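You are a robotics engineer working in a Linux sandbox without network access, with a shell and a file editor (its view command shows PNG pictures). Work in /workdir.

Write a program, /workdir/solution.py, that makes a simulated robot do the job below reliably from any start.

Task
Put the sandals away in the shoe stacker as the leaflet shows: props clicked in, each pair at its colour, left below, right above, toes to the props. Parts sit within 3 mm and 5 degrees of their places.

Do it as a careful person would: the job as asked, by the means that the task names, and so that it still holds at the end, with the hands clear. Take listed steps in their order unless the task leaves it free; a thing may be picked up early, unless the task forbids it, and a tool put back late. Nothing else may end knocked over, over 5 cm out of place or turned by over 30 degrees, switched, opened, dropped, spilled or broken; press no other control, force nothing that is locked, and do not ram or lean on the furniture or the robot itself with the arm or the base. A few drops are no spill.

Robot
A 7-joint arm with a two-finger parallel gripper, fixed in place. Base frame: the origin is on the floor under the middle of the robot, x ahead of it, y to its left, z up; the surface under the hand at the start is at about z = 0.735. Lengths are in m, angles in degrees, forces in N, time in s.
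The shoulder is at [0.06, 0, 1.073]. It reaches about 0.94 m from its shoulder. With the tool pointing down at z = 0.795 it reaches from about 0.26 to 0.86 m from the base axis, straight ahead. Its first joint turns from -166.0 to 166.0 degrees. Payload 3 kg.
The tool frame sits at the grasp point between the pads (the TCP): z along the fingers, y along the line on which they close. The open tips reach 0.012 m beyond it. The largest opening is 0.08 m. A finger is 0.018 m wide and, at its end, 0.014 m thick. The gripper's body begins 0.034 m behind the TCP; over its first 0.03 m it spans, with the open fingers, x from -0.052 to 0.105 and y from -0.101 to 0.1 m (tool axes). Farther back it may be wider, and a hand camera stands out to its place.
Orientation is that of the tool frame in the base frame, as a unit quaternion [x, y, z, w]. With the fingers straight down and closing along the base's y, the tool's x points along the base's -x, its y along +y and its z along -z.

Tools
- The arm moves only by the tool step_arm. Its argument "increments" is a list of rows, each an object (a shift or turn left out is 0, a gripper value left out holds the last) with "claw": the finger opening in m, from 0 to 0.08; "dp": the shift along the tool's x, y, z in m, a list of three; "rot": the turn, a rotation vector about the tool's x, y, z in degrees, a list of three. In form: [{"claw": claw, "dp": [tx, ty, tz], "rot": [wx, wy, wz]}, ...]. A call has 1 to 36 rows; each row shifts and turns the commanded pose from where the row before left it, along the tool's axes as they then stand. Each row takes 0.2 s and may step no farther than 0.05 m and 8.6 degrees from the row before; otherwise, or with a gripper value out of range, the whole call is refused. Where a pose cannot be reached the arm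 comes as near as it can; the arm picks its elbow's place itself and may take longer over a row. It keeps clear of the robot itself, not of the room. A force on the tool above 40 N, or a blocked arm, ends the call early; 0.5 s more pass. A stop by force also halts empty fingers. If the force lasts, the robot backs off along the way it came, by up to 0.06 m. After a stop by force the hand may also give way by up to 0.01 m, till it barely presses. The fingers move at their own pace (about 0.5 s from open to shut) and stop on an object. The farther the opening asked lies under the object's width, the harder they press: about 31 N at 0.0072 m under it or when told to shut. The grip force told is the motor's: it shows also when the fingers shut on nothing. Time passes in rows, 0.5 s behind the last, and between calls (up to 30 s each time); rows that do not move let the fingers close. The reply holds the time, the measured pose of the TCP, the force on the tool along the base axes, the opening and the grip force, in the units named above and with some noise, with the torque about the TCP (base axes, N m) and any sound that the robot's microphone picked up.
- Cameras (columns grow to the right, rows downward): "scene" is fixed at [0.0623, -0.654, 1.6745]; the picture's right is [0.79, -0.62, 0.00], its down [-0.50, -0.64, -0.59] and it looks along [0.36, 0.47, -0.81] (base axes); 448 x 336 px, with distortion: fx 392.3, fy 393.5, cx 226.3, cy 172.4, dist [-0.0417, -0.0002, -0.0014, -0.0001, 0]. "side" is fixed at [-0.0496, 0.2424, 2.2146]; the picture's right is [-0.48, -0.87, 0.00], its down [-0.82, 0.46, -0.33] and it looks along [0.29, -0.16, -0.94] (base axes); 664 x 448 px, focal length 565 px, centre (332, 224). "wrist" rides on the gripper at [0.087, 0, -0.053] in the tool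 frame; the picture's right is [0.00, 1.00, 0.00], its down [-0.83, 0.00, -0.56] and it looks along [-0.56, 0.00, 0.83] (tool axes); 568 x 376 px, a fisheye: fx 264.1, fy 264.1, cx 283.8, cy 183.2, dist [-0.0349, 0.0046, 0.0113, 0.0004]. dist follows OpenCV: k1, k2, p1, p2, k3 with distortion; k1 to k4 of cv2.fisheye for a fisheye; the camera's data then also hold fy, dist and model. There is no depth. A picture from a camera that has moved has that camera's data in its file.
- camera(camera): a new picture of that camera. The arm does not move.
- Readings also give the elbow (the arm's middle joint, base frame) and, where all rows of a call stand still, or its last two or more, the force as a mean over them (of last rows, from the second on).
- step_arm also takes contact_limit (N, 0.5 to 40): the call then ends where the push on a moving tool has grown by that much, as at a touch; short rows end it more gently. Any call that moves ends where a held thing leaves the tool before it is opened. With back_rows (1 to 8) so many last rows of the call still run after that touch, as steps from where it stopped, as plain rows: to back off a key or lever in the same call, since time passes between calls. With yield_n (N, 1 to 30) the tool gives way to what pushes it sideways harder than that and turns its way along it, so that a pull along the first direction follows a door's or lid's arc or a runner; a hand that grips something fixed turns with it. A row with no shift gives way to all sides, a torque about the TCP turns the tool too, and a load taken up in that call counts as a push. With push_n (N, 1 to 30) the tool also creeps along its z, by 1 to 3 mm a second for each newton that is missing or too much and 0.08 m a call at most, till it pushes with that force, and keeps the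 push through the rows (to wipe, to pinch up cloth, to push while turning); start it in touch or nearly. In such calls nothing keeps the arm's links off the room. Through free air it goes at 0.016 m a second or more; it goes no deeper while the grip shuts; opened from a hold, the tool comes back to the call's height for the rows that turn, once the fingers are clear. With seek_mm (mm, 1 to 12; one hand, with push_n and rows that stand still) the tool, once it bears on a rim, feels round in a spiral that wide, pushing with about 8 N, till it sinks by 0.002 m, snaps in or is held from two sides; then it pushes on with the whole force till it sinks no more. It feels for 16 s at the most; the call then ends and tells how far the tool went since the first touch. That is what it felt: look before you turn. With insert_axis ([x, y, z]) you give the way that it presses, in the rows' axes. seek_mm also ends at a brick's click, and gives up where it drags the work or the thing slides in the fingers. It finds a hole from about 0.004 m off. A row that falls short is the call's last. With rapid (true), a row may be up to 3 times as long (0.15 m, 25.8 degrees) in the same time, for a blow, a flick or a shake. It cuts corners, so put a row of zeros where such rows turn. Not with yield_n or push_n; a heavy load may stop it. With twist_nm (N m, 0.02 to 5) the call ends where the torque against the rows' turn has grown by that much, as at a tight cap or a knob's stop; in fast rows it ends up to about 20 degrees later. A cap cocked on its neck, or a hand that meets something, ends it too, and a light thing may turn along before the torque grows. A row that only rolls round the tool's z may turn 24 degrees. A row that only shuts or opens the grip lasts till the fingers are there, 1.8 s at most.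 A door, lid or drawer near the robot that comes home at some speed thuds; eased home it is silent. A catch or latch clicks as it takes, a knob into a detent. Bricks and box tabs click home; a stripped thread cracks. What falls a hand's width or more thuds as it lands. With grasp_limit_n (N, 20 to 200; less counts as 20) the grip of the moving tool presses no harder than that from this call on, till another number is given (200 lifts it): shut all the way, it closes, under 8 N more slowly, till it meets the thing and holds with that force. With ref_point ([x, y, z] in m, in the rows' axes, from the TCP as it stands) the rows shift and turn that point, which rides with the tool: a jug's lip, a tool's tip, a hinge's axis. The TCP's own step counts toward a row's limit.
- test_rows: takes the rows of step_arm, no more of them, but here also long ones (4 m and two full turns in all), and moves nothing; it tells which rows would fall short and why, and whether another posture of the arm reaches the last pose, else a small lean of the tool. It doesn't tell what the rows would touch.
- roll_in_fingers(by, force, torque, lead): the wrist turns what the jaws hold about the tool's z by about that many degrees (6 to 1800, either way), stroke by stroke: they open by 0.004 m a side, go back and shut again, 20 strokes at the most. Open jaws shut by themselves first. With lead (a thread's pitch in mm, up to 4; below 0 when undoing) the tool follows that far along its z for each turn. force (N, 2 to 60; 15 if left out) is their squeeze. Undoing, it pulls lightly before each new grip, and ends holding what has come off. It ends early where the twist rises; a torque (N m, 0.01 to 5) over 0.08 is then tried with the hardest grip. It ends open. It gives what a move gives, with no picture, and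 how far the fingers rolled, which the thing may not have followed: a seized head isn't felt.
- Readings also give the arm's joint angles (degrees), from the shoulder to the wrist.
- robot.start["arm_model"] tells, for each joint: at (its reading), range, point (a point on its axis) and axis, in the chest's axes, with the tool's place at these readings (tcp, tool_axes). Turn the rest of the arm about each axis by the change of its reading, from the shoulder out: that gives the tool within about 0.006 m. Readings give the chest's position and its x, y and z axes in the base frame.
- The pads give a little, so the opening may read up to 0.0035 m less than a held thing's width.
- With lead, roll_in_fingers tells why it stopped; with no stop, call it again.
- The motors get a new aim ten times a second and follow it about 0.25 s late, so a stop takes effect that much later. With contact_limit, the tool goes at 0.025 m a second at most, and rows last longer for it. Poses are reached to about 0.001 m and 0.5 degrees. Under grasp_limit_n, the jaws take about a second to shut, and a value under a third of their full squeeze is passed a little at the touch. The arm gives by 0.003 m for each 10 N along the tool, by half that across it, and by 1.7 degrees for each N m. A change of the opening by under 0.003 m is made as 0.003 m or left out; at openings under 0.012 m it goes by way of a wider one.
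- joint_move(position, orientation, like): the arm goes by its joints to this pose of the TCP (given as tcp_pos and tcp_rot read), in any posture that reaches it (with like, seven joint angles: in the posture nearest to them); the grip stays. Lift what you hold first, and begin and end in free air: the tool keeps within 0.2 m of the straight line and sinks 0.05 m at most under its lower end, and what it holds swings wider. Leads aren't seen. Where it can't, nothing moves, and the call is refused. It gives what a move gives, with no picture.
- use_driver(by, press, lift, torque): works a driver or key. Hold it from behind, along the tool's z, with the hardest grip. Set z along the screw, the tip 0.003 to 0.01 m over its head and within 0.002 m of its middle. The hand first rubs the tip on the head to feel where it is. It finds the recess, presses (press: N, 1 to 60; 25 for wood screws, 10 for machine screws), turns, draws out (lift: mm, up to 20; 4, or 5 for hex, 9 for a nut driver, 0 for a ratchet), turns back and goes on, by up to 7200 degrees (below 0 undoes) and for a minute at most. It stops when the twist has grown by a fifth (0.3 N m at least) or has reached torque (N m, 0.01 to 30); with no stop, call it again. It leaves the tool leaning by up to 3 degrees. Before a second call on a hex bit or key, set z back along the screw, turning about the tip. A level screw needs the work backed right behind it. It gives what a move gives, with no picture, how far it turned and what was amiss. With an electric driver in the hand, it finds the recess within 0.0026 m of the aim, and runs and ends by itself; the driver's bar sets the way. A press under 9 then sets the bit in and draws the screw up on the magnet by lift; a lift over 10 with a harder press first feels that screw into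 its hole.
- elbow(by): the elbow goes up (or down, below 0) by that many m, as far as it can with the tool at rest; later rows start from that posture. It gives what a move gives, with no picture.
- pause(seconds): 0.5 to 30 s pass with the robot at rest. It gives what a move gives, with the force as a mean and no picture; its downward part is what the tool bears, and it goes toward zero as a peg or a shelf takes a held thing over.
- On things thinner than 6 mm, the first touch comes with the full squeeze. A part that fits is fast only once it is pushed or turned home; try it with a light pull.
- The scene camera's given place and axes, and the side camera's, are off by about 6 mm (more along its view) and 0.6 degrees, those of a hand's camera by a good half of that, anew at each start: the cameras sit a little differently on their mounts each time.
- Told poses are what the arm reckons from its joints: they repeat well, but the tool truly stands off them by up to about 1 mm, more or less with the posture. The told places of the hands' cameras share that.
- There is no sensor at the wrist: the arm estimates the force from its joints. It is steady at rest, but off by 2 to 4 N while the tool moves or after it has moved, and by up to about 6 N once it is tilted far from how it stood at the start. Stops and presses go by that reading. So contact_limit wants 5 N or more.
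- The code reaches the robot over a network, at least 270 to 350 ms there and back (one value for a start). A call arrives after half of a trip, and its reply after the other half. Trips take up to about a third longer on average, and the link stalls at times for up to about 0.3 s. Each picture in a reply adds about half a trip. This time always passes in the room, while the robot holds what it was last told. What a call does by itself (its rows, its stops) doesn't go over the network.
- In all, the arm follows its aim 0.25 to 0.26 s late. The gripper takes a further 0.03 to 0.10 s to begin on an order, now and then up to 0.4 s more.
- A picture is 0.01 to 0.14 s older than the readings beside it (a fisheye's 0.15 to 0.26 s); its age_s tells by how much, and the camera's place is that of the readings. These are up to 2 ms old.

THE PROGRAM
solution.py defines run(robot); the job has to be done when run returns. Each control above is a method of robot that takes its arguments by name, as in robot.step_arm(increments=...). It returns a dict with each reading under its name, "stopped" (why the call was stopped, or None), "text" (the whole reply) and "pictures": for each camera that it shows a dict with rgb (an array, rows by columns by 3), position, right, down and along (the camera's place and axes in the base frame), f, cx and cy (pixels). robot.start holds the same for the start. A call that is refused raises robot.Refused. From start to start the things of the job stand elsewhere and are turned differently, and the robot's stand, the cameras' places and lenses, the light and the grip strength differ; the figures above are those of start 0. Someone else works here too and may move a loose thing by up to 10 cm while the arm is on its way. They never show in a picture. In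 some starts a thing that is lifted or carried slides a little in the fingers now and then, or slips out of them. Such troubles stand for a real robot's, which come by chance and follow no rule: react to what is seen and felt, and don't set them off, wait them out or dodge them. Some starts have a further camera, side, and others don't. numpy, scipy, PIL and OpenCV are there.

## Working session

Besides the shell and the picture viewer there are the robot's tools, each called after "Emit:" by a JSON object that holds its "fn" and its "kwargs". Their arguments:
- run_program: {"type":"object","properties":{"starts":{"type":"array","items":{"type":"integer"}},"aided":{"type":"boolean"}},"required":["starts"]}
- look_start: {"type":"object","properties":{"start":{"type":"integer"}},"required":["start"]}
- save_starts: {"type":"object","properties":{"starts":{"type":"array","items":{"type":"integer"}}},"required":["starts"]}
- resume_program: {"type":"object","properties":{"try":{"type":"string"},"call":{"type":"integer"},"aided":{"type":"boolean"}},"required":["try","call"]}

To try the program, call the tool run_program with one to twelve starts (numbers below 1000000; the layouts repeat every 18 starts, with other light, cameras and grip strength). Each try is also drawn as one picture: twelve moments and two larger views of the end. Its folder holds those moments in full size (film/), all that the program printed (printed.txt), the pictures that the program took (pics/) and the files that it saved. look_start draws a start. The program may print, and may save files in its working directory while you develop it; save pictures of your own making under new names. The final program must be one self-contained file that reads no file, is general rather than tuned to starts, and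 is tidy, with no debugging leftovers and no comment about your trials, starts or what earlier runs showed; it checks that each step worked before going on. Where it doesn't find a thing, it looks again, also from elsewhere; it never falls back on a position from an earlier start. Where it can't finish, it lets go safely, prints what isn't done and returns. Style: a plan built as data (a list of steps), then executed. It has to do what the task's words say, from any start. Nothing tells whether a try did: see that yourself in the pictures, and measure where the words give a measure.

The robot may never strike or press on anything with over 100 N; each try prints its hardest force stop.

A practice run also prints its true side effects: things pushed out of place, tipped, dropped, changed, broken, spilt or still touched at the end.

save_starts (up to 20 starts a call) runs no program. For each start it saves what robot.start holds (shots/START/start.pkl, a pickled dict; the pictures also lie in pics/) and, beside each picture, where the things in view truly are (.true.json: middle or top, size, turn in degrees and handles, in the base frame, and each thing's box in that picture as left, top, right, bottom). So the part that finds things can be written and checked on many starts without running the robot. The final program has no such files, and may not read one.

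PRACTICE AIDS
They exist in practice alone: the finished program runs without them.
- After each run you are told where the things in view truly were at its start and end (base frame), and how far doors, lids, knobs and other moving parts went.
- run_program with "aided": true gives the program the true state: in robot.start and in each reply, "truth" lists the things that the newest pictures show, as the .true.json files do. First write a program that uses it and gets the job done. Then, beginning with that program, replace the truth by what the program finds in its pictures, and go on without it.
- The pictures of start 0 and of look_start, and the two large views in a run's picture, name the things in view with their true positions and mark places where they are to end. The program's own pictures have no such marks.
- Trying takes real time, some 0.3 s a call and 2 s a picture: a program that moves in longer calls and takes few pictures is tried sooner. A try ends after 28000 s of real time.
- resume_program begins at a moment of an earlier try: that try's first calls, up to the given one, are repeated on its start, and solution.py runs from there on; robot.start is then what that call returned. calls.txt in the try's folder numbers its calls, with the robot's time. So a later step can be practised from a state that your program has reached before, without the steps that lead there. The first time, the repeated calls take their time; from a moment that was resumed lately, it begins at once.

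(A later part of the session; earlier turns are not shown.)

```bash
cd /workdir && sed -n 420,860p solution.py
```

```text
        profile = sum(sample(self.layers, trace + k * along[:, None], cv2.INTER_CUBIC) for k in (-1.5, 0, 1.5))
        profile /= 3 * SUBLEVELS
        rise = profile[:, 4:] - profile[:, :-4]
        rise = np.where(paler == 0, norm(rise[..., :3], axis=2), paler * rise[..., 3])
        before, middle, after = rise[:, :-2], rise[:, 1:-1], rise[:, 2:]
        strength = ramp(middle / (profile[:, 3:-3, 0] + 30), 0.02, 0.15) * (middle >= before) * (middle > after)
        strength *= np.sqrt(ramp(middle / (middle.max(1, keepdims=True) + 1e-6), 0, 0.7))
        pick = np.arange(len(edges)), (strength / (1 + (steps[3:-3] / reach) ** 2)).argmax(1)
        bend = np.minimum(before[pick] - 2 * middle[pick] + after[pick], -1e-6)
        shift = steps[3:-3][pick[1]] + np.clip(0.25 * (before[pick] - after[pick]) / bend, -0.25, 0.25)
        return across / grain, shift, strength[pick]


def fit(shape, guess, views, doubt, others=(), reaches=(8, 5, 3, 3, 2, 2)):
    """Draw a pose onto the shape's edges in the views.

    doubt is how far the guess may be off along and about its own axes. Returns the pose, the
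    share of the edges in sight that were found, and how many are in sight.
    """
    shape, T, share, count = facing(shape, guess), guess, 0.0, 0
    prior = 1 / np.square(doubt)
    tries = nudge(np.eye(6) * 0.01)
    for k, reach in enumerate(reaches):
        edges = placed(shape.edges, T)
        if k % 3 == 0:
            solids = np.array([*(T @ shape.solids), *others])
            sight = [(view, view.sees_edges(edges, solids)) for view in views]
        rows = []
        for view, seen in sight:
            if seen.any():
                across, shift, strength = view.find_edges(edges[seen], reach)
                moves = view.project(apply(T @ tries, shape.edges[seen, :3])) - view.project(edges[seen, :3])
                rows.append(np.c_[(moves * across).sum(2).T / 0.01, shift, strength])
        if not rows:
            return guess, 0.0, 0
        J, shift, strength = np.split(np.vstack(rows), [6, 7], axis=1)
        shift, strength, step = shift[:, 0], strength[:, 0], np.zeros(6)
        for scale in np.array([1, 0.5, 0.25]) * reach:
            weight = strength / (1 + ((shift - J @ step) / scale) ** 2) ** 2 / reach
            step = np.linalg.solve(J.T * weight @ J + np.diag(prior),
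                                   J.T * weight @ shift - prior * offset(guess, T))
        T, count = T @ nudge(step), len(shift)
        share = np.mean(ramp(strength, 0, 0.5) * ramp(abs(shift - J @ step), 1.6, 0.8))
    return T, share, count


def likeness(shape, poses, views):
    """For each pose and each patch of the shape, how well the pictures show its tint (0 to 1)."""
    marks = []
    for points, tint, weight in shape.patches:
        world = apply(poses, points)
        pixels = [view.project(world) for view in views]
        shown = sum(sample(view.tints[tint], p) for view, p in zip(views, pixels))
        seen = sum(sample(view.free, p) for view, p in zip(views, pixels))
        mean = (shown / np.maximum(seen, FULL)).mean(1)
        marks.append(mean if weight > 0 else 1 - mean)
    return np.array(marks).T


def home_in(shape, guess, views, doubt):
    """Move a rough pose to where the shape's patches suit the pictures best."""
    shape = facing(shape, guess)
    weights = np.array([abs(weight) for _, _, weight in shape.patches])
    chance, mean, spread = np.random.default_rng(0), np.zeros(6), np.diag(np.square(doubt))
    for _ in range(8):
        steps = chance.multivariate_normal(mean, spread, 200)
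        marks = likeness(shape, guess @ nudge(steps), views) @ weights - 0.01 * np.square(steps / doubt).sum(1)
        best = steps[np.argsort(-marks)[:25]]
        mean, spread = best.mean(0), 0.7 * np.cov(best.T) + 0.3 * spread
    return guess @ nudge(mean)


class Survey:
    """Several views, flattened onto level grids, on which shapes are slid about to find them."""
    CELL = 4.0

    def __init__(self, views, frame, half):
        self.views, self.frame, self.levels = views, frame, {}
        xs, ys = (np.arange(-h, h + 1, self.CELL) for h in half)
        self.grid = lattice(xs, ys, (0,)).reshape(len(xs), len(ys), 3)

    def level(self, z):
        """Each tint's map at this height, as a mean over the views."""
        if z not in self.levels:
            world = apply(self.frame, self.grid + (0, 0, z))
            shown, seen = 0, 1e-3 * FULL
            for view in self.views:
                pixels, ray = view.project(world), view.camera[:3, 3] - world
                weight = np.float32((200 * ray[..., 2]) ** 2 / np.square(ray).sum(2) ** 2)
                shown = shown + weight * np.array([sample(m, pixels) for m in view.tints])
                seen = seen + weight * sample(view.free, pixels)
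            self.levels[z] = np.pad(np.uint8(FULL * shown / seen), ((0, 0), (80, 80), (80, 80)))
        return self.levels[z]

    def candidates(self, shape, attitude, count, turns=48, span=360):
        """The likeliest poses of a shape that rests in this attitude, turned about the vertical."""
        rows, columns = self.grid.shape[:2]
        poses = [pose(yaw=yaw) @ attitude for yaw in np.arange(turns) * span / turns]
        marks = np.zeros((turns, rows, columns), np.float32)
        for mark, T in zip(marks, poses):
            for points, tint, weight in facing(shape, T).patches:
                total = np.zeros(mark.shape, np.uint16)
                for i, j, k in np.round(apply(T, points) / (self.CELL, self.CELL, 6)).astype(int):
                    total += self.level(6 * k)[tint, 80 + i:80 + i + rows, 80 + j:80 + j + columns]
                mark += total * np.float32(weight / len(points) / FULL)
        found = []
        for _ in range(count):
            k, i, j = np.unravel_index(marks.argmax(), marks.shape)
            found.append((marks[k, i, j], self.frame @ pose(*self.grid[i, j]) @ poses[k]))
            near = np.arange(k - turns // 8, k + turns // 8 + 1) % turns
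            marks[near, max(i - 7, 0):i + 8, max(j - 7, 0):j + 8] = -9
        return found


# ----------------------------------------------------------------------------------------- arm

# A hand pose has its origin at the TCP, z from the fingers to the wrist and the camera towards -x.
TO_TOOL = np.diag([-1.0, 1.0, -1.0, 1.0])
PALM = boxes((-52, 52, -101, 101, 34, 100), (-108, -52, -45, 45, 34, 90), (-50, 50, -50, 50, 100, 260))
FOLDED = 168


class Trouble(Exception):
    """Something has not gone as planned, and things may lie otherwise than was thought."""


class OutOfReach(Trouble):
    """The arm cannot go where it was to go."""


class Stuck(Trouble):
    """There is no way on, unless another look shows things otherwise."""


def fingers(opening):
    h = opening / 2
    return boxes(*[span for s in (-1, 1) for span in ((-9, 9, s * h, s * (h + 14), -12, 10),
                                                      (-10, 10, s * h, s * (h + 22), 10, 22),
                                                      (-12, 12, s * (h + 4), s * (h + 32), 22, 36))])


class Linkage:
    """The arm's joints, for telling which poses it reaches, and how."""

    def __init__(self, start):
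        model, chest, tool = start['arm_model'], np.eye(4), np.eye(4)
        chest[:3] = np.c_[np.array(start['chest axes']).T, np.array(start['chest position']) * 1000]
        tool[:3] = np.c_[Rotation.from_matrix(np.array(model['tool_axes']).T).as_matrix(),
                         np.array(model['tcp']) * 1000]
        self.at, self.hand = np.array(model['at']), chest @ tool @ TO_TOOL
        self.low, self.high = (np.array(model['range']) + (3, -3)).T
        self.low[3], self.high[3] = 42, FOLDED + 5
        self.points = apply(chest, np.array(model['point']) * 1000)
        self.axes = np.array(model['axis']) @ chest[:3, :3].T

    def forward(self, joints):
        """The hand's pose, and each joint's axis and a point on it."""
        T, axes, points = np.eye(4), [], []
        turns = nudge(np.c_[np.zeros((7, 3)), self.axes * (joints - self.at)[:, None]])
        for turn, axis, point in zip(turns, self.axes, self.points):
            axes.append(T[:3, :3] @ axis)
            points.append(T[:3, :3] @ point + T[:3, 3])
            turn[:3, 3] = point - turn[:3, :3] @ point
            T = T @ turn
        return T @ self.hand, np.array(axes), np.array(points)

    def polar(self, T):
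        """A pose's distance from the first joint's axis, and its bearing."""
        x, y = T[:2, 3] - self.points[0, :2]
        return np.hypot(x, y), np.degrees(np.arctan2(y, x))

    def solve(self, hand):
        """Joint angles that give this hand pose with the elbow well up, or None."""
        bearing = self.polar(hand @ pose(z=200))[1]
        last = (bearing - heading(hand) + 225) % 360 - 225
        joints = rest = np.clip([bearing, 20, 0, 115, 0, 55, last], self.low, self.high)
        for k in range(40):
            T, axes, points = self.forward(joints)
            miss = np.r_[hand[:3, 3] - T[:3, 3], 5 * T[:3, :3] @ offset(T, hand)[3:]]
            if k > 8 and norm(miss) < 0.5:
                return joints
            J = np.vstack([np.radians(np.cross(axes, T[:3, 3] - points)).T, 5 * axes.T])
            pull = (rest - joints) * (0.05, 0.05, 0.5, 0, 0.25, 0, 0) * (k < 8)
            free = np.ones(7)
            for _ in range(2):
                step = np.linalg.solve((J * free).T @ (J * free) + 0.03 * np.eye(7),
                                       free * (J.T @ miss + 0.03 * pull))
                free = free * ((joints > self.low) | (step > 0)) * ((joints < self.high) | (step < 0))
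            joints = np.clip(joints + step * min(1, 25 / abs(step).max()), self.low, self.high)
        return None

    def twist(self, joints):
        """How awkward a posture is: the elbow swung out or tightly folded, the wrist straight or at its limit."""
        if joints is None:
            return np.inf
        return (max(0, abs(joints[2]) - 20) / 50 + max(0, joints[3] - FOLDED) + max(0, 15 - joints[5]) / 20
                + 1.5 * (not self.low[6] + 5 < joints[6] < self.high[6] - 5))

    def eased(self, T):
        """The pose, moved outwards or inwards if the wrist would be too close to the shoulder or too far from it."""
        wrist = T @ pose(z=200)
        distance, bearing = self.polar(wrist)
        least = np.interp(self.points[1, 2] - wrist[2, 3], (-200, -100, 40, 95), (280, 325, 325, 250))
        shoulder = apply(inv(wrist), self.points[1:2])[0]
        stretch = np.hypot(norm(shoulder[:2]) - 88, shoulder[2] - 7)
        return pose(*pose(yaw=bearing)[:3, 0] * (max(0, least - distance) - max(0, stretch - 695))) @ T

    def forearm(self, joints):
        """Boxes round the wrist joint and the forearm."""
        elbow, wrist = self.forward(joints)[2][3:5]
        places = [pose(*(wrist + share * (elbow - wrist))) for share in (0, 0.25, 0.5)]
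        return np.array(places) @ boxes((-55, 55) * 3)


def between(start, goal, turn=None, step=30.0):
    """Poses at even steps on the straight way to the goal, turning by `turn` about the vertical."""
    turn = wrap(heading(goal) - heading(start)) if turn is None else turn
    lean = offset(pose(yaw=turn) @ start, goal) * (0, 0, 0, 1, 1, 1)
    shift = goal[:3, 3] - start[:3, 3]
    count = int(np.ceil(max(norm(shift) / step, (abs(turn) + norm(lean)) / 7, 1)))
    path = []
    for share in np.arange(1, count + 1) / count:
        path.append(pose(yaw=share * turn) @ start @ nudge(share * lean))
        path[-1][:3, 3] = start[:3, 3] + share * shift
    return path


class Arm:
    """Moves the hand from where it was last measured, and watches over what it holds."""

    def __init__(self, robot):
        self.robot, self.linkage = robot, Linkage(robot.start)
        self.holding, self.sounds, self.stopped = False, '', ''
        self.read(robot.start)

    def read(self, reply):
        tool = np.eye(4)
        tool[:3] = np.c_[Rotation.from_quat(reply['tcp_rot']).as_matrix(), np.array(reply['tcp_pos']) * 1000]
        self.hand, self.joints = tool @ TO_TOOL, np.array(reply['joint angles'])
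        self.opening, self.squeeze = reply['grip_width'] * 1000, reply['grasp_force']
        self.sounds += ''.join(row for row in reply['text'].splitlines() if row.startswith('heard'))

    def has_something(self):
        """Whether the fingers press on anything. A doubtful reading is taken a second time."""
        if self.squeeze < 2 or 'left the tool' in self.stopped:
            self.read(self.robot.pause(seconds=1))
        return self.squeeze >= 2 and self.opening > 1.2

    def rows(self, path):
        steps = [offset(A @ TO_TOOL, B @ TO_TOOL) for A, B in zip([self.hand, *path], path)]
        return [{'dp': (step[:3] / 1000).tolist(), 'rot': step[3:].tolist()} for step in steps]

    def send(self, rows, **options):
        """Run the rows; False if they were stopped."""
        for first in range(0, len(rows), 36):
            reply = self.robot.step_arm(increments=rows[first:first + 36], **options)
            self.read(reply)
            self.stopped = reply['stopped'] or 'out of reach' * ('out of reach' in reply['text'])
            if self.holding and not self.has_something():
                raise Trouble('it slipped out of the fingers')
            if self.stopped:
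                return False
        return True

    def can_follow(self, path):
        thinned = path[::-1][::len(path) // 36 + 1][::-1]
        return 'fall short' not in self.robot.test_rows(increments=self.rows(thinned))['text']

    def follow(self, path):
        """Go along the path; a stop for a part that turns out to be still held does not end it."""
        for _ in range(4):
            if self.send(self.rows(path)):
                return
            if self.stopped == 'out of reach':
                raise OutOfReach('the arm fell short of its way')
            if 'left the tool' not in self.stopped:
                break
            nearest = np.argmin([norm(offset(self.hand, T)) for T in path])
            path = between(self.hand, path[nearest]) + path[nearest + 1:]
        raise Trouble('the arm was stopped on its way')

    def glide(self, goal):
        self.follow(between(self.hand, goal, step=20))

    def settle(self, goal):
        """Go to a pose nearby, and take out what the arm falls short of it."""
        for _ in range(6):
            miss = offset(self.hand, goal)
            if norm(miss[:2]) < 0.55 and abs(miss[2]) < 1.5 and norm(miss[3:]) < 0.45:
                break
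            self.glide(goal if norm(miss) > 2.5 else self.hand @ nudge(0.6 * miss))

    def feel(self, goal, force, step=4.0):
        """Go slowly to the goal; False if the hand meets something first."""
        return self.send(self.rows(between(self.hand, goal, step=step)), contact_limit=force)

    def set_fingers(self, opening):
        self.send([{'claw': opening / 1000}])

    def swing(self, goal):
        """Go to a pose by the joints, if there is such a way, which also brings the elbow up."""
        joints, tool = self.linkage.solve(goal), goal @ TO_TOOL
        with suppress(self.robot.Refused):
            self.read(self.robot.joint_move(position=(tool[:3, 3] / 1000).tolist(),
                                            orientation=Rotation.from_matrix(tool[:3, :3]).as_quat().tolist(),
                                            like=(self.joints if joints is None else joints).tolist()))

    def turns(self, goal):
        """The two ways round to the goal's heading, first the one that suits the last joint."""
        short = wrap(heading(goal) - heading(self.hand))
        joints = self.linkage.solve(goal)
        bearings = wrap(self.linkage.polar(goal)[1] - self.linkage.polar(self.hand)[1])
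        suits = short if joints is None else bearings + self.joints[6] - joints[6]
        return sorted((short, short - np.copysign(360, short)), key=lambda turn: abs(turn - suits))


# --------------------------------------------------------------------------------------- scene

TABLE_Z = 735.0
BOARD_Z, BAY_Z = TABLE_Z + 8, TABLE_Z + 22.5

# pose: the hand in the part's frame. opening, closing, parting: what the fingers are told before, for and
# after the grip. foam: the width of what they squash, if anything. cost: how much less good it is than the best.
# arc: further poses through which the hand goes, with the part swivelling between its pads, to lay it down.
Grip = namedtuple('Grip', 'pose opening closing parting foam cost arc', defaults=[0, 0, ()])
# pose: midway between two faces, with its y axis across them. width: their distance. soft: whether they give.
Pinch = namedtuple('Pinch', 'pose width soft', defaults=[False])
# grips: for putting it in. pinches: where else it can be held. rests: the attitudes in which it may lie, upright
# first. twins: poses of it that are as good. echoes: wrong poses that look much like the right one.
# sag: extra room to leave under it when it is carried. upenders: grips for turning it over.
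Kind = namedtuple('Kind', 'name shape grips pinches rests twins echoes sag upenders', defaults=[()])
TILTS = [pose(), pose(pitch=-15), pose(pitch=15), *(pose(roll=roll) for roll in (-80, -50, -25, 25, 50, 80))]


def leaning(x, y, z, pitches):
    """Hand poses over a point, facing either way; a leaning hand is raised so that its tips go no deeper."""
    return [pose(x, y, z + 9 * abs(np.sin(np.radians(p))) + 12 * (np.cos(np.radians(p)) - 1), yaw, p)
            for p in pitches for yaw in (0, 180)]


def ranked(grips, worst):
    return [grip._replace(cost=worst * rank / len(grips)) for rank, grip in enumerate(grips)]


def laying_arc(end, pinch, rises):
    """Hand poses that lay a part down about its end at this x, with the part raised by each of these angles."""
    return [pose(end, pitch=rise) @ pose(*pinch) @ pose(-end, pitch=-rise - min(82, 15 + 1.6 * rise)) for rise in rises]


def prop_kind():
    grips = [Grip(pose(z=z, pitch=pitch), 80, 0, 76) for pitch in (0, -12, 12) for z in (52, 58)]
    pinches = [*(Pinch(pose(z=z), 69.4) for z in (57, 42, 26)), Pinch(pose(z=2.5), 39.3),
               *(Pinch(pose(0, y, z, yaw=90), 15.1) for y in (0, -22, 22) for z in (55, 40, 25)),
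               *(Pinch(pose(0, y, 32, roll=90), 64.1) for y in (0, -10, 10))]
    rests = [pose(), pose(37, 0, 7.8, pitch=90), pose(0, 37, 35, roll=90)]
    return Kind('prop', PROP, ranked(grips, 1), pinches, rests, [pose(), pose(yaw=180)], [], 20)


def deck_kind():
    grips = [Grip(G, opening, 0, 66) for opening in (74, 66) for x in (-15, -5, -27, 6, -40, 18, -53, 32, -65, 45)
             for G in leaning(x, 0, 13.2, (0, -12, 12, -25))]
    pinches = [*(Pinch(pose(x, 0, 5), 57.6) for x in range(-96, 97, 32)),
               *(Pinch(pose(-107.8, y, z, yaw=90), 5.6) for y in (0, -17, 17) for z in (14.5, 18))]
    echoes = [pose(x, yaw=yaw) @ pose(-3.6 * (yaw > 0)) for yaw in (0, 180) for x in (0, -20, 20)][1:]
    upenders = []
    for end, turn in product((pose(), pose(yaw=180)), repeat=2):
        arc = [end @ T @ turn for T in laying_arc(-111, (88, 0, 14), (85, 72, 58, 43, 28, 14, 0))]
        upenders += [Grip(end @ pose(88, 0, z, pitch=-180 + lean) @ turn, 74, 0, 70, 0, 3 - lean / 15 - z / 10, arc)
                     for lean in (45, 34, 23) for z in (2, -8)]
    rests = [pose(), pose(0, 0, 15, pitch=-3, roll=180)]
    return Kind('deck', DECK, ranked(grips, 9), pinches, rests, [pose()], echoes, 30, upenders)


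def sandal_kind(colour, side):
    grips = [Grip(G, opening, 31, 56, 44.8) for opening in (68, 56) for x in (-21, -37, -8, -53)
             for G in leaning(x, 2.2 * side, 13.5, (0, -12, 12, -25))]
    grips += [Grip(G, 76, 44, 70, 57.5) for G in leaning(36, 0, 19, (0, -15, 15, -30))]
    pinches = [*(Pinch(pose(x, 2.2 * side, 6), 44.8, True) for x in (-56, -35, -14)),
               Pinch(pose(36, 0, 12), 57.5, True),
               *(Pinch(pose(37, y, z, yaw=90, roll=roll), 33)
                 for y, z in ((0, 33), (-15, 30), (15, 30)) for roll in (0, -12, 12))]
    arc = laying_arc(-80, (52, 0, 14), (70, 55, 42, 28, 14, 0))
    upenders = [Grip(pose(52, 0, 14, pitch=pitch), 76, 43, 70, 56.5, 0, arc) for pitch in (-128, -136, -144)]
    name = f"{'left' if side > 0 else 'right'} {colour} sandal"
    return Kind(name, sandal_shape(COLOURS[colour], side), ranked(grips, 9), pinches,
                [pose(), pose(0, 0, 33, pitch=14.5, roll=180)], [pose()], [], 30, upenders)


def all_grips(kind):
    """The usual grips, and those at each pinch from all round, for a part that lies awkwardly."""
    grips, middle = list(kind.grips), kind.shape.solids[:, :3, 3].mean(0)
    for pinch, (depth, shallow), (margin, narrow) in product(kind.pinches, ((2, 0), (8, 1)), ((18, 0), (8, 1.5))):
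        opening, foam = min(pinch.width + margin, 80), pinch.width * pinch.soft
        cost = 4 + shallow + narrow + norm(pinch.pose[:3, 3] - middle) / 60
        grips += [Grip(pinch.pose @ pose(yaw=yaw, pitch=pitch) @ pose(z=depth), opening,
                       max(foam - 13.5, 0), min(opening, pinch.width + 15), foam, cost)
                  for yaw in (0, 180) for pitch in np.arange(0, 360, 11.25)]
    return grips


def grips_for(kind, rest):
    """The grips in which a part can be put on a flat top in this attitude."""
    body = np.concatenate([PALM, fingers(80)])
    return [grip._replace(cost=grip.cost + leaning_cost(rest @ grip.pose)) for grip in all_grips(kind)
            if corners(rest @ grip.pose @ body)[:, 2].min() > -2]


def grounded(shape, T):
    """The pose in which a shape with this attitude just touches the ground over the origin."""
    points = corners(T @ shape.solids)
    return pose(*-points[:, :2].mean(0), -points[:, 2].min()) @ T


def leaning_cost(hand):
    return (slant(hand) / 45) ** 2


class Part:
    """A thing to be put in. Once it is seated, by a step of the plan, it rides with the base.

    last is where it was before it was lost; drift is how far off its aim it comes to lie when it is let go.
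    """

    def __init__(self, kind):
        self.kind, self.pose, self.last, self.seated, self.clicked = kind, None, None, None, False
        self.drift = np.zeros(6)

    def solids(self):
        return self.pose @ self.kind.shape.solids

    def lose(self):
        """Note that it is no longer where it was."""
        self.pose, self.last, self.seated, self.clicked = None, self.pose, None, False


def merit(shape, T, share, count, views):
    """How well a fitted pose is borne out, by its edges and its colours (0 to 1)."""
    shape = facing(shape, T)
    weights = np.array([abs(weight) for _, _, weight in shape.patches])
    return 0.7 * share * min(1, count / 45) + 0.3 * likeness(shape, T[None], views)[0] @ weights / weights.sum()
```

```bash
cd /workdir && sed -n 860,1250p solution.py
```

```text
def misfit(A, B):
    """The distance and the angle between two poses of a part. Height, which pictures tell least well, counts half."""
    miss = offset(A, B)
    return norm(miss[:3] * (1, 1, 0.5)), norm(miss[3:])


class Scene:
    """Where the base, the board, the leaflet and the parts are, as far as the pictures have shown."""

    def __init__(self):
        self.base = self.board = self.leaflet = self.grey = None
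        self.mount, self.bays = np.eye(4), {}
        kinds = [prop_kind()] * 3 + [deck_kind()] * 3 + [sandal_kind(c, s) for c in COLOURS for s in (1, -1)]
        self.parts = [Part(kind) for kind in kinds]

    def others(self, *but):
        return [part for part in self.parts if part.pose is not None and part not in but]

    def lost(self):
        return [part for part in self.parts if part.pose is None]

    def solids(self, *but):
        """The boxes of everything that stands on the board, but for the parts named."""
        fixed = [T @ shape.solids for T, shape in ((self.base, BASE), (self.leaflet, LEAFLET)) if T is not None]
        return np.concatenate([np.zeros((0, 4, 4)), *fixed, *(part.solids() for part in self.others(*but))])

    def over(self, solids, *but, depth=5.0):
        """The parts that reach this far into or over these boxes, but for those named."""
        above = np.concatenate([pose(z=z) @ solids for z in range(5, 90, 6)])
        return [part for part in self.others(*but) if not part.clicked and gap(part.solids(), above) < -depth
                and (not part.seated or part.solids()[:, 2, 3].min() > solids[:, 2, 3].min())]

    def ground(self):
        """The boxes of the table, the board and the wall at the table's left end."""
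        if self.board is None:
            return boxes((250, 1200, -900, 900, 0, TABLE_Z))
        table = boxes((-200, 600, -900, 700, -60, -8), (-600, 600, 585, 700, -60, 600))
        return self.board @ np.concatenate([BOARD.solids, table])

    def stacker(self):
        """The base and the parts seated on it, as one shape."""
        whole = joined((BASE, pose()), *((p.kind.shape, inv(self.base) @ p.pose) for p in self.others() if p.seated))
        patches = [(points[~hidden(points + 2 * UP, 2000 * UP, whole.solids)], tint, weight)
                   for points, tint, weight in whole.patches if weight > 0]
        return whole._replace(patches=[patch for patch in patches if len(patch[0])])

    def move_base(self, seen):
        """Take over where on the board the base was seen, and what is seated on it."""
        base = pose(*seen[:2, 3], self.base[2, 3], heading(seen))
        for part in self.others():
            if part.seated:
                part.pose = base @ inv(self.base) @ part.pose
        self.base = base

    def sight_base(self, views):
        """The base's pose as these views show it, or None if it is not about where it was."""
        loose = [box for part in self.others() if not part.seated for box in part.solids()]
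        T, share, count = fit(self.stacker(), self.base, views, (4, 4, 1.5, 0.3, 0.3, 1.5), loose,
                              (14, 8, 5, 3, 3, 2, 2))
        if count < 60 or share < 0.5:
            return None
        self.move_base(T)
        return T

    def find_base(self, views, frame, half):
        """Search the views for the base; True if it is found."""
        shape = BASE if self.base is None else self.stacker()
        found = []
        for _, T in Survey(views, frame, half).candidates(shape, np.eye(4), 4, turns=72):
            T = home_in(shape, T, views, np.array((5, 5, 1, 0.1, 0.1, 3)))
            found.append(fit(shape, T, views, (8, 8, 5, 0.5, 0.5, 4), reaches=(8, 6, 4, 3, 3, 2)))
        T, share, count = max(found, key=lambda result: result[1])
        if share < 0.55 or count < 200:
            return False
        if self.base is None:
            self.base = at_height(T, BAY_Z)
        self.move_base(T)
        return True

    def calibrate(self, views):
        """Find how the camera sits on its mount, from views of the base with the hand turned about."""
        marks, sightings = lattice((-100, 0, 100), (-130, 0, 130), (0,)), []
        for view in views:
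            T, share, count = fit(BASE, self.base, [view], (8, 8, 5, 1, 1, 2), reaches=(14, 8, 5, 3, 3, 2, 2))
            if share > 0.6 and count > 300:
                sightings.append((view, view.project(apply(T, marks)), view.sees(apply(T, marks))))

        def misses(x):
            points = apply(self.base @ pose(*x[6:]), marks)
            rows = [(view.project(points, view.told @ nudge(x[:6])) - at)[seen] for view, at, seen in sightings]
            return np.r_[np.concatenate(rows, None), x[:3] / 6, x[3:6] / 0.6, self.base[2, 3] + x[8] - BAY_Z]

        if len(sightings) < 4:
            return False
        best = least_squares(misses, np.zeros(10), loss='soft_l1', f_scale=0.5)
        if np.median(abs(best.fun)) > 0.6:
            return False
        self.mount, self.base = nudge(best.x[:6]), self.base @ pose(*best.x[6:])
        for view in views:
            view.camera = view.told @ self.mount
        return True

    def read_colours(self, views):
        """Take the grey of the board beside the base, and then each bay's colour; True if all three show."""
        sides = [*range(-440, -165, 10), *range(170, 445, 10)]
        beside = apply(self.base, lattice(range(-200, 110, 10), sides, (BOARD_Z - BAY_Z,)))
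        colours = np.vstack([sample(blurred(view.picture, 0.7), view.project(beside)[None])[0][view.sees(beside)]
                             for view in views])
        self.grey = np.percentile(colours, 40, axis=0)
        for _ in range(3):
            self.grey = np.median(colours[abs(np.log((colours + 3) / (self.grey + 3))).max(1) < 0.25], axis=0)
        for view in views:
            view.classify(self.grey)
        frame = Shape(None, [(BAY_FRAME, tint, 1) for tint in COLOURS.values()], None)
        marks = likeness(frame, np.array([self.base @ pose(y=y) for y in BAYS]), views)
        bays = {list(COLOURS)[row.argmax()]: y for row, y in zip(marks, BAYS)}
        self.bays = bays if len(bays) == len(BAYS) else {}
        return bool(self.bays)

    def find_board_and_leaflet(self, views):
        """Search for both near the base; True if both are found."""
        guess = home_in(BOARD, self.base @ pose(-50, 0, -14.5), views, np.array((30, 30, 0.1, 0.1, 0.1, 4)))
        self.board, share, _ = fit(BOARD, guess, views, (20, 20, 0.1, 0.1, 0.1, 3), self.solids(), (16, 12, 8, 5, 3, 3))
        behind, found = Survey(views, self.board @ pose(300, -80, -8), (200, 360)), []
        for _, T in behind.candidates(LEAFLET, pose(yaw=-40), 8, 16, 80):
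            T = home_in(LEAFLET, T, views, np.array((4, 4, 0.1, 0.1, 0.1, 4)))
            found.append(fit(LEAFLET, T, views, (5, 5, 1, 0.3, 0.3, 5)))
        T, leaflet_share, count = max(found, key=lambda result: result[1])
        if leaflet_share > 0.7 and count > 60:
            self.leaflet = T
        return share > 0.4 and self.leaflet is not None

    def sight(self, part, guess, views, doubt, echoes=True, reaches=(12, 8, 5, 3, 3, 2, 2)):
        """Fit a part from a guess and from its echoes: the best pose, its share of edges found, their count."""
        kind, others = part.kind, self.solids(part)
        best = fit(kind.shape, guess, views, doubt, others, reaches)
        if echoes and kind.echoes:
            fits = [best] + [fit(kind.shape, best[0] @ E, views, doubt, others, (4, 3, 2)) for E in kind.echoes]
            best = max(fits, key=lambda f: merit(kind.shape, *f, views) + 0.03 * (f is fits[0]))
        return best

    def is_gone(self, part, views):
        """Whether the views show that the part is not where it was."""
        _, share, count = self.sight(part, part.pose, views, (1.5, 1.5, 1, 1, 1, 1.5), False, (5, 3, 2))
        return count > 50 and share < 0.35

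    def check(self, views):
        """Follow the parts that are still about where they were, and forget where the others were."""
        for part in sorted(self.others(), key=lambda part: -part.pose[2, 3]):
            if part.clicked or (part.seated and self.over(part.solids(), part)):
                continue
            T, share, count = self.sight(part, part.pose, views, (3, 3, 1, 1.5, 1.5, 3), reaches=(6, 4, 3, 2, 2))
            distance, angle = misfit(part.pose, T)
            if count >= 60 and share < 0.5:
                part.lose()
            elif count >= 60 and (not part.seated or distance > 1.8 or angle > 3):
                part.pose, part.seated = T, None

    def trace(self, part, survey, attitudes, doubt):
        """Fit a part from the poses that a survey offers, the likeliest first; yields each merit and pose."""
        shape, views = part.kind.shape, survey.views
        guesses = [guess for attitude in attitudes for guess in survey.candidates(shape, attitude, 10)]
        tried = np.zeros((1, *shape.patches[0][0].shape))
        for _, guess in sorted(guesses, key=lambda guess: -guess[0]):
            points = apply(guess, shape.patches[0][0])
            if norm(tried - points, axis=2).mean(1).min() > 12 and self.could_lie(part, guess, 10):
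                tried = np.concatenate([tried, [points]])
                T, share, count = self.sight(part, home_in(shape, guess, views, doubt), views, doubt)
                yield merit(shape, T, share, count, views) * (count > 80 and self.could_lie(part, T, 5)), T

    def search_board(self, views):
        """Look for the parts whose places are not known, flat on the board."""
        survey, doubt = Survey(views, self.board @ pose(80), (300, 620)), np.array((4, 4, 1.5, 1.5, 1.5, 5))
        found = [(mark, T, part.kind) for part in {part.kind.name: part for part in self.lost()}.values()
                 for mark, T in self.trace(part, survey, part.kind.rests[:1], doubt)]
        for mark, T, kind in sorted(found, key=lambda result: -result[0]):
            waiting = [part for part in self.lost() if part.kind is kind]
            if waiting and mark > 0.62 and self.could_lie(waiting[0], T, 5):
                waiting[0].pose = T

    def search_stray(self, part, views, least):
        """Look for a part that may lie anyhow on anything, first near its last place."""
        kind, doubt = part.kind, np.array((5, 5, 7, 10, 10, 7))
        attitudes = [raised(grounded(kind.shape, tilt @ rest), z)
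                     for rest in kind.rests for tilt in TILTS for z in range(0, 91, 15)]
        alike = [box for other in self.others() if other.kind is kind for box in other.solids()]
        views = [view.without([*alike, *self.leaflet @ LEAFLET_PRINT]) for view in views]
        areas = [] if part.last is None else [(pose(*part.last[:2, 3], BOARD_Z), (160, 160))]
        best = None
        for area in [*areas, (self.board @ pose(80), (300, 620))]:
            for count, (mark, T) in enumerate(islice(self.trace(part, Survey(views, *area), attitudes, doubt), 160)):
                if mark > least:
                    best, least = T, mark
                if least > 0.74 and count > 15:
                    return self.identify(best, views, part)
            least += 0.06 * (best is not None)
        if best is not None:
            self.identify(best, views, part)

    def identify(self, T, views, likeliest):
        """Give a pose at which something was found to the lost part that suits it best."""
        def suits(part):
            seen = self.sight(part, T, views, (2, 2, 2, 2, 2, 2), False)
            return merit(part.kind.shape, *seen, views) + 0.01 * (part is likeliest)

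        max(self.lost(), key=suits).pose = T

    def search(self, views, least):
        """Look for the lost parts, from the top down, and accept what has at least this merit.

        A part whose last place is covered, or shows it after all, is taken to be still there.
        """
        if not self.others():
            self.search_board(views)
        for part in sorted(self.lost(), key=lambda part: 0 if part.last is None else -part.last[2, 3]):
            if part.pose is None and part.last is not None:
                _, share, count = self.sight(part, part.last, views, (1, 1, 1, 1, 1, 1), False, (3, 2))
                covered = self.over(part.last @ part.kind.shape.solids) and self.could_lie(part, part.last, 3)
                if covered or (share > 0.7 and count > 200):
                    part.pose = part.last
            if part.pose is None:
                self.search_stray(part, views, least)

    def could_lie(self, part, T, slack):
        """Whether a lost part could lie at this pose: on something, and not in anything."""
        solids, ground, base = T @ part.kind.shape.solids, self.ground(), self.base @ BASE.solids
        core = T @ np.diag([0.88, 0.88, 1, 1]) @ part.kind.shape.solids
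        if gap(core, np.concatenate([ground, base[:1], self.leaflet @ LEAFLET.solids])) < -slack:
            return False
        if any(gap(core, other.solids()) < -slack - 5 * (other.kind is not part.kind) for other in self.others()):
            return False
        places = {other: other.last if other.pose is None else other.pose for other in self.parts if other is not part}
        bearers = [place @ other.kind.shape.solids for other, place in places.items() if place is not None]
        return gap(solids, np.concatenate([ground, base, *bearers])) < 1.5 * slack


# ------------------------------------------------------------------------------------ handling

# Hand poses for looking: for the base, in the robot's frame; all round, in the base's frame; where a part was lost.
OVERVIEWS = [pose(60, yaw=yaw) @ pose(390, 0, 1060, pitch=-20) for yaw in (22, -22, 62, -62)]
LOOKOUTS = [pose(-40, 320, 250, 0, -24), pose(0, 310, 200, 0, 2), pose(-60, 60, 200, 80, -15),
            pose(-30, 0, 250, 0, -22), pose(-30, 0, 130, 0, 5), pose(-60, -60, 200, -80, -15),
            pose(0, -310, 200, 0, 2), pose(-40, -320, 250, 0, -24)]
FURTHER_LOOKOUTS = [pose(-60, -400, 240, -70, -22), pose(-110, -100, 170, 30, -30), pose(40, 0, 200, 0, -10),
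                    pose(-110, 100, 170, -30, -30), pose(-60, 400, 240, 70, -22)]
CLOSE_LOOKOUTS = [pose(yaw=yaw) @ pose(-20, 0, 150) for yaw in (-70, 0, 70)]
STAND_OFF = pose(-25, 0, 80)
# How a part may have slid and swung in the fingers, and the space between their pads.
SLIDES = [pose(x, 0, z, pitch=pitch) for x, z, pitch in
          product((0, -6, 6), range(0, -36, -7), (0, -6, 6, -13, 13, -21, 21, -30, 30, -40, 40))]
PINCH = boxes((-9, 9, -40, 40, -10, 10))

# A way to take a part. at: its pose, or the twin of it that the grip is meant for.
Way = namedtuple('Way', 'strain at grip')


class Handler:
    """Looks at things, takes hold of them, carries them and sets them down."""

    def __init__(self, robot):
        self.robot, self.arm, self.scene = robot, Arm(robot), Scene()
        self.held = self.grip = self.load = None

    def body(self):
        """The boxes of the hand and of what it holds, in the hand's frame."""
        load = [self.load @ self.held.kind.shape.solids] if self.held else []
        return np.concatenate([PALM, fingers(self.arm.opening), *load])

    def route(self, goal, turn):
        """A way to the goal: up, across at the lowest height that is clear, and down."""
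        start, eased = self.arm.hand, self.arm.linkage.eased
        body = sagging = self.body()
        things, ground = self.scene.solids(self.held), self.scene.ground()
        hanging = max(T[2, 3] - corners(T @ body)[:, 2].min() for T in (start, goal))
        if self.held:
            sagged = inv(start) @ raised(start @ self.load, -self.held.kind.sag)
            sagging = np.concatenate([body, sagged @ self.held.kind.shape.solids])

        def climb(foot, z):
            top = eased(at_height(foot, max(foot[2, 3], z)))
            knee = at_height(foot, min(foot[2, 3] + 22, top[2, 3]))
            slope = between(knee, top, step=20)
            if norm(top[:2, 3] - foot[:2, 3]) < 1 or any(gap(T @ body, things) < 4 for T in slope):
                return [foot, *between(foot, at_height(foot, top[2, 3]), step=20)]
            return [foot, knee, *slope]

        for z in BOARD_Z + 50 + hanging + np.arange(0, 350, 8):
            up, down = climb(start, z), climb(goal, z)
            stops = [up[-1], *map(eased, between(up[-1], down[-1], turn)), down[-1]]
            across = [up[-1], *(T for A, B in zip(stops, stops[1:]) for T in between(A, B, step=40))]
            if all(gap(T @ sagging, things) > 18 and gap(T @ sagging, ground) > 0 for T in across):
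                return up[1:] + across + down[-2::-1]
        return None

    def travel(self, goal):
        if abs(self.arm.joints[2]) > 55 and self.arm.linkage.twist(self.arm.linkage.solve(goal)) < 1.5:
            self.regroup(goal)
        for regrouped in (False, True):
            for turn in self.arm.turns(goal):
                path = self.route(goal, turn)
                if path and self.arm.can_follow(path):
                    return self.arm.follow(path)
            if not regrouped:
                self.regroup(goal)
        raise OutOfReach('there is no clear way within reach')

    def regroup(self, goal):
        """Take a posture that suits the goal, in free air high over the table."""
        linkage = self.arm.linkage
        distance, bearing = linkage.polar(self.scene.base if self.scene.base is not None else goal)
        home = pose(*linkage.points[0, :2], yaw=bearing) @ pose(np.clip(distance - 70, 420, 600), 0, 1080)
        turn, goal_turn = (wrap(bearing - linkage.polar(T)[1]) for T in (self.arm.hand, goal))
        path = self.route(pose(*home[:3, 3], heading(self.arm.hand) + turn), turn)
        if path is None:
            raise OutOfReach('there is no clear way up')
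        with suppress(OutOfReach):
            self.arm.follow(path)
        if self.arm.hand[2, 3] > BAY_Z + 200:
            self.arm.swing(pose(*home[:3, 3], heading(goal) + goal_turn))

    def look(self):
        picture = self.robot.camera(camera='wrist')['pictures']['wrist']
        view = View(picture, self.arm.hand, fingers(self.arm.opening), self.scene.mount)
        view.classify(0.6 * np.median(view.picture, axis=(0, 1)) if self.scene.grey is None else self.scene.grey)
        return view

    def look_from(self, T):
        """Take a picture from this pose, or from one higher up or nearer in that can be had."""
        T, linkage = T.copy(), self.arm.linkage
        while gap(T @ self.body(), self.scene.solids()) < 20:
            T = raised(T, 10)
        for _ in range(20):
            joints = linkage.solve(T)
            if joints is not None and joints[3] < FOLDED + 1 and gap(T @ self.body(), self.scene.ground()) > 5:
                break
            T[:2, 3] += (linkage.points[0, :2] - T[:2, 3]) * np.copysign(0.03, linkage.polar(T)[0] - 420)
        self.travel(T)
        return self.look()

    def find_base(self):
        self.scene.base = None
        for overview in OVERVIEWS:
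            self.arm.glide(self.arm.linkage.eased(at_height(self.arm.hand, overview[2, 3])))
            below = pose(*overview[:2, 3], BAY_Z, heading(overview))
            if self.scene.find_base([self.look_from(overview)], below, (330, 520)):
                return
        raise Trouble('the base is not to be seen')

    def survey(self):
        """Look all round, and bring the scene up to date."""
        scene, views = self.scene, []
        if not scene.bays:
            self.find_base()
        for lookouts, least in ((LOOKOUTS, 0.7), (FURTHER_LOOKOUTS, 0.55)):
            middle = scene.base if scene.leaflet is None else scene.board @ pose(50, 0, 14.5)
            lasts = [pose(*part.last[:2, 3], BAY_Z, heading(middle)) for part in scene.lost() if part.last is not None]
            for T in [*(last @ T for last in lasts for T in CLOSE_LOOKOUTS), *(middle @ T for T in lookouts)]:
                with suppress(OutOfReach):
                    views.append(self.look_from(T))
            if not scene.bays and not (scene.calibrate(views) and scene.read_colours(views)):
                continue
            if scene.sight_base(views) is None and not scene.find_base(views, middle, (200, 250)):
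                continue
            if scene.leaflet is None and not scene.find_board_and_leaflet(views):
                continue
            scene.check(views)
            scene.search(views, least)
            if not scene.lost() or lookouts is FURTHER_LOOKOUTS:
                return
        raise Trouble('the stacker and its leaflet could not be made out')

    def strain(self, part, at, grip, opening, *but):
        """How awkward it is to have the part at this pose in this grip; infinite if it cannot be."""
        hand, body = at @ grip.pose, np.concatenate([PALM, fingers(opening)])
        if corners(hand @ body)[:, 2].min() < TABLE_Z - 2:
            return np.inf
        if any(gap(backed(hand, h) @ body, at @ part.kind.shape.solids) < 1 for h in (0, 15, 35)):
            return np.inf
        things = np.concatenate([self.scene.solids(part, *but), self.scene.ground()])
        room = min(gap(backed(hand, h) @ body, things) for h in (4, 20, 45))
        if room < 2:
            return np.inf
        linkage, twist = self.arm.linkage, 0
        for T in (hand, backed(hand, 25), linkage.eased(raised(hand, 75))):
            joints = linkage.solve(T)
            if joints is None or gap(linkage.forearm(joints), things) < 10:
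                return np.inf
            twist = max(twist, linkage.twist(joints))
        return 3 * max(0, 5 - room) + twist
```

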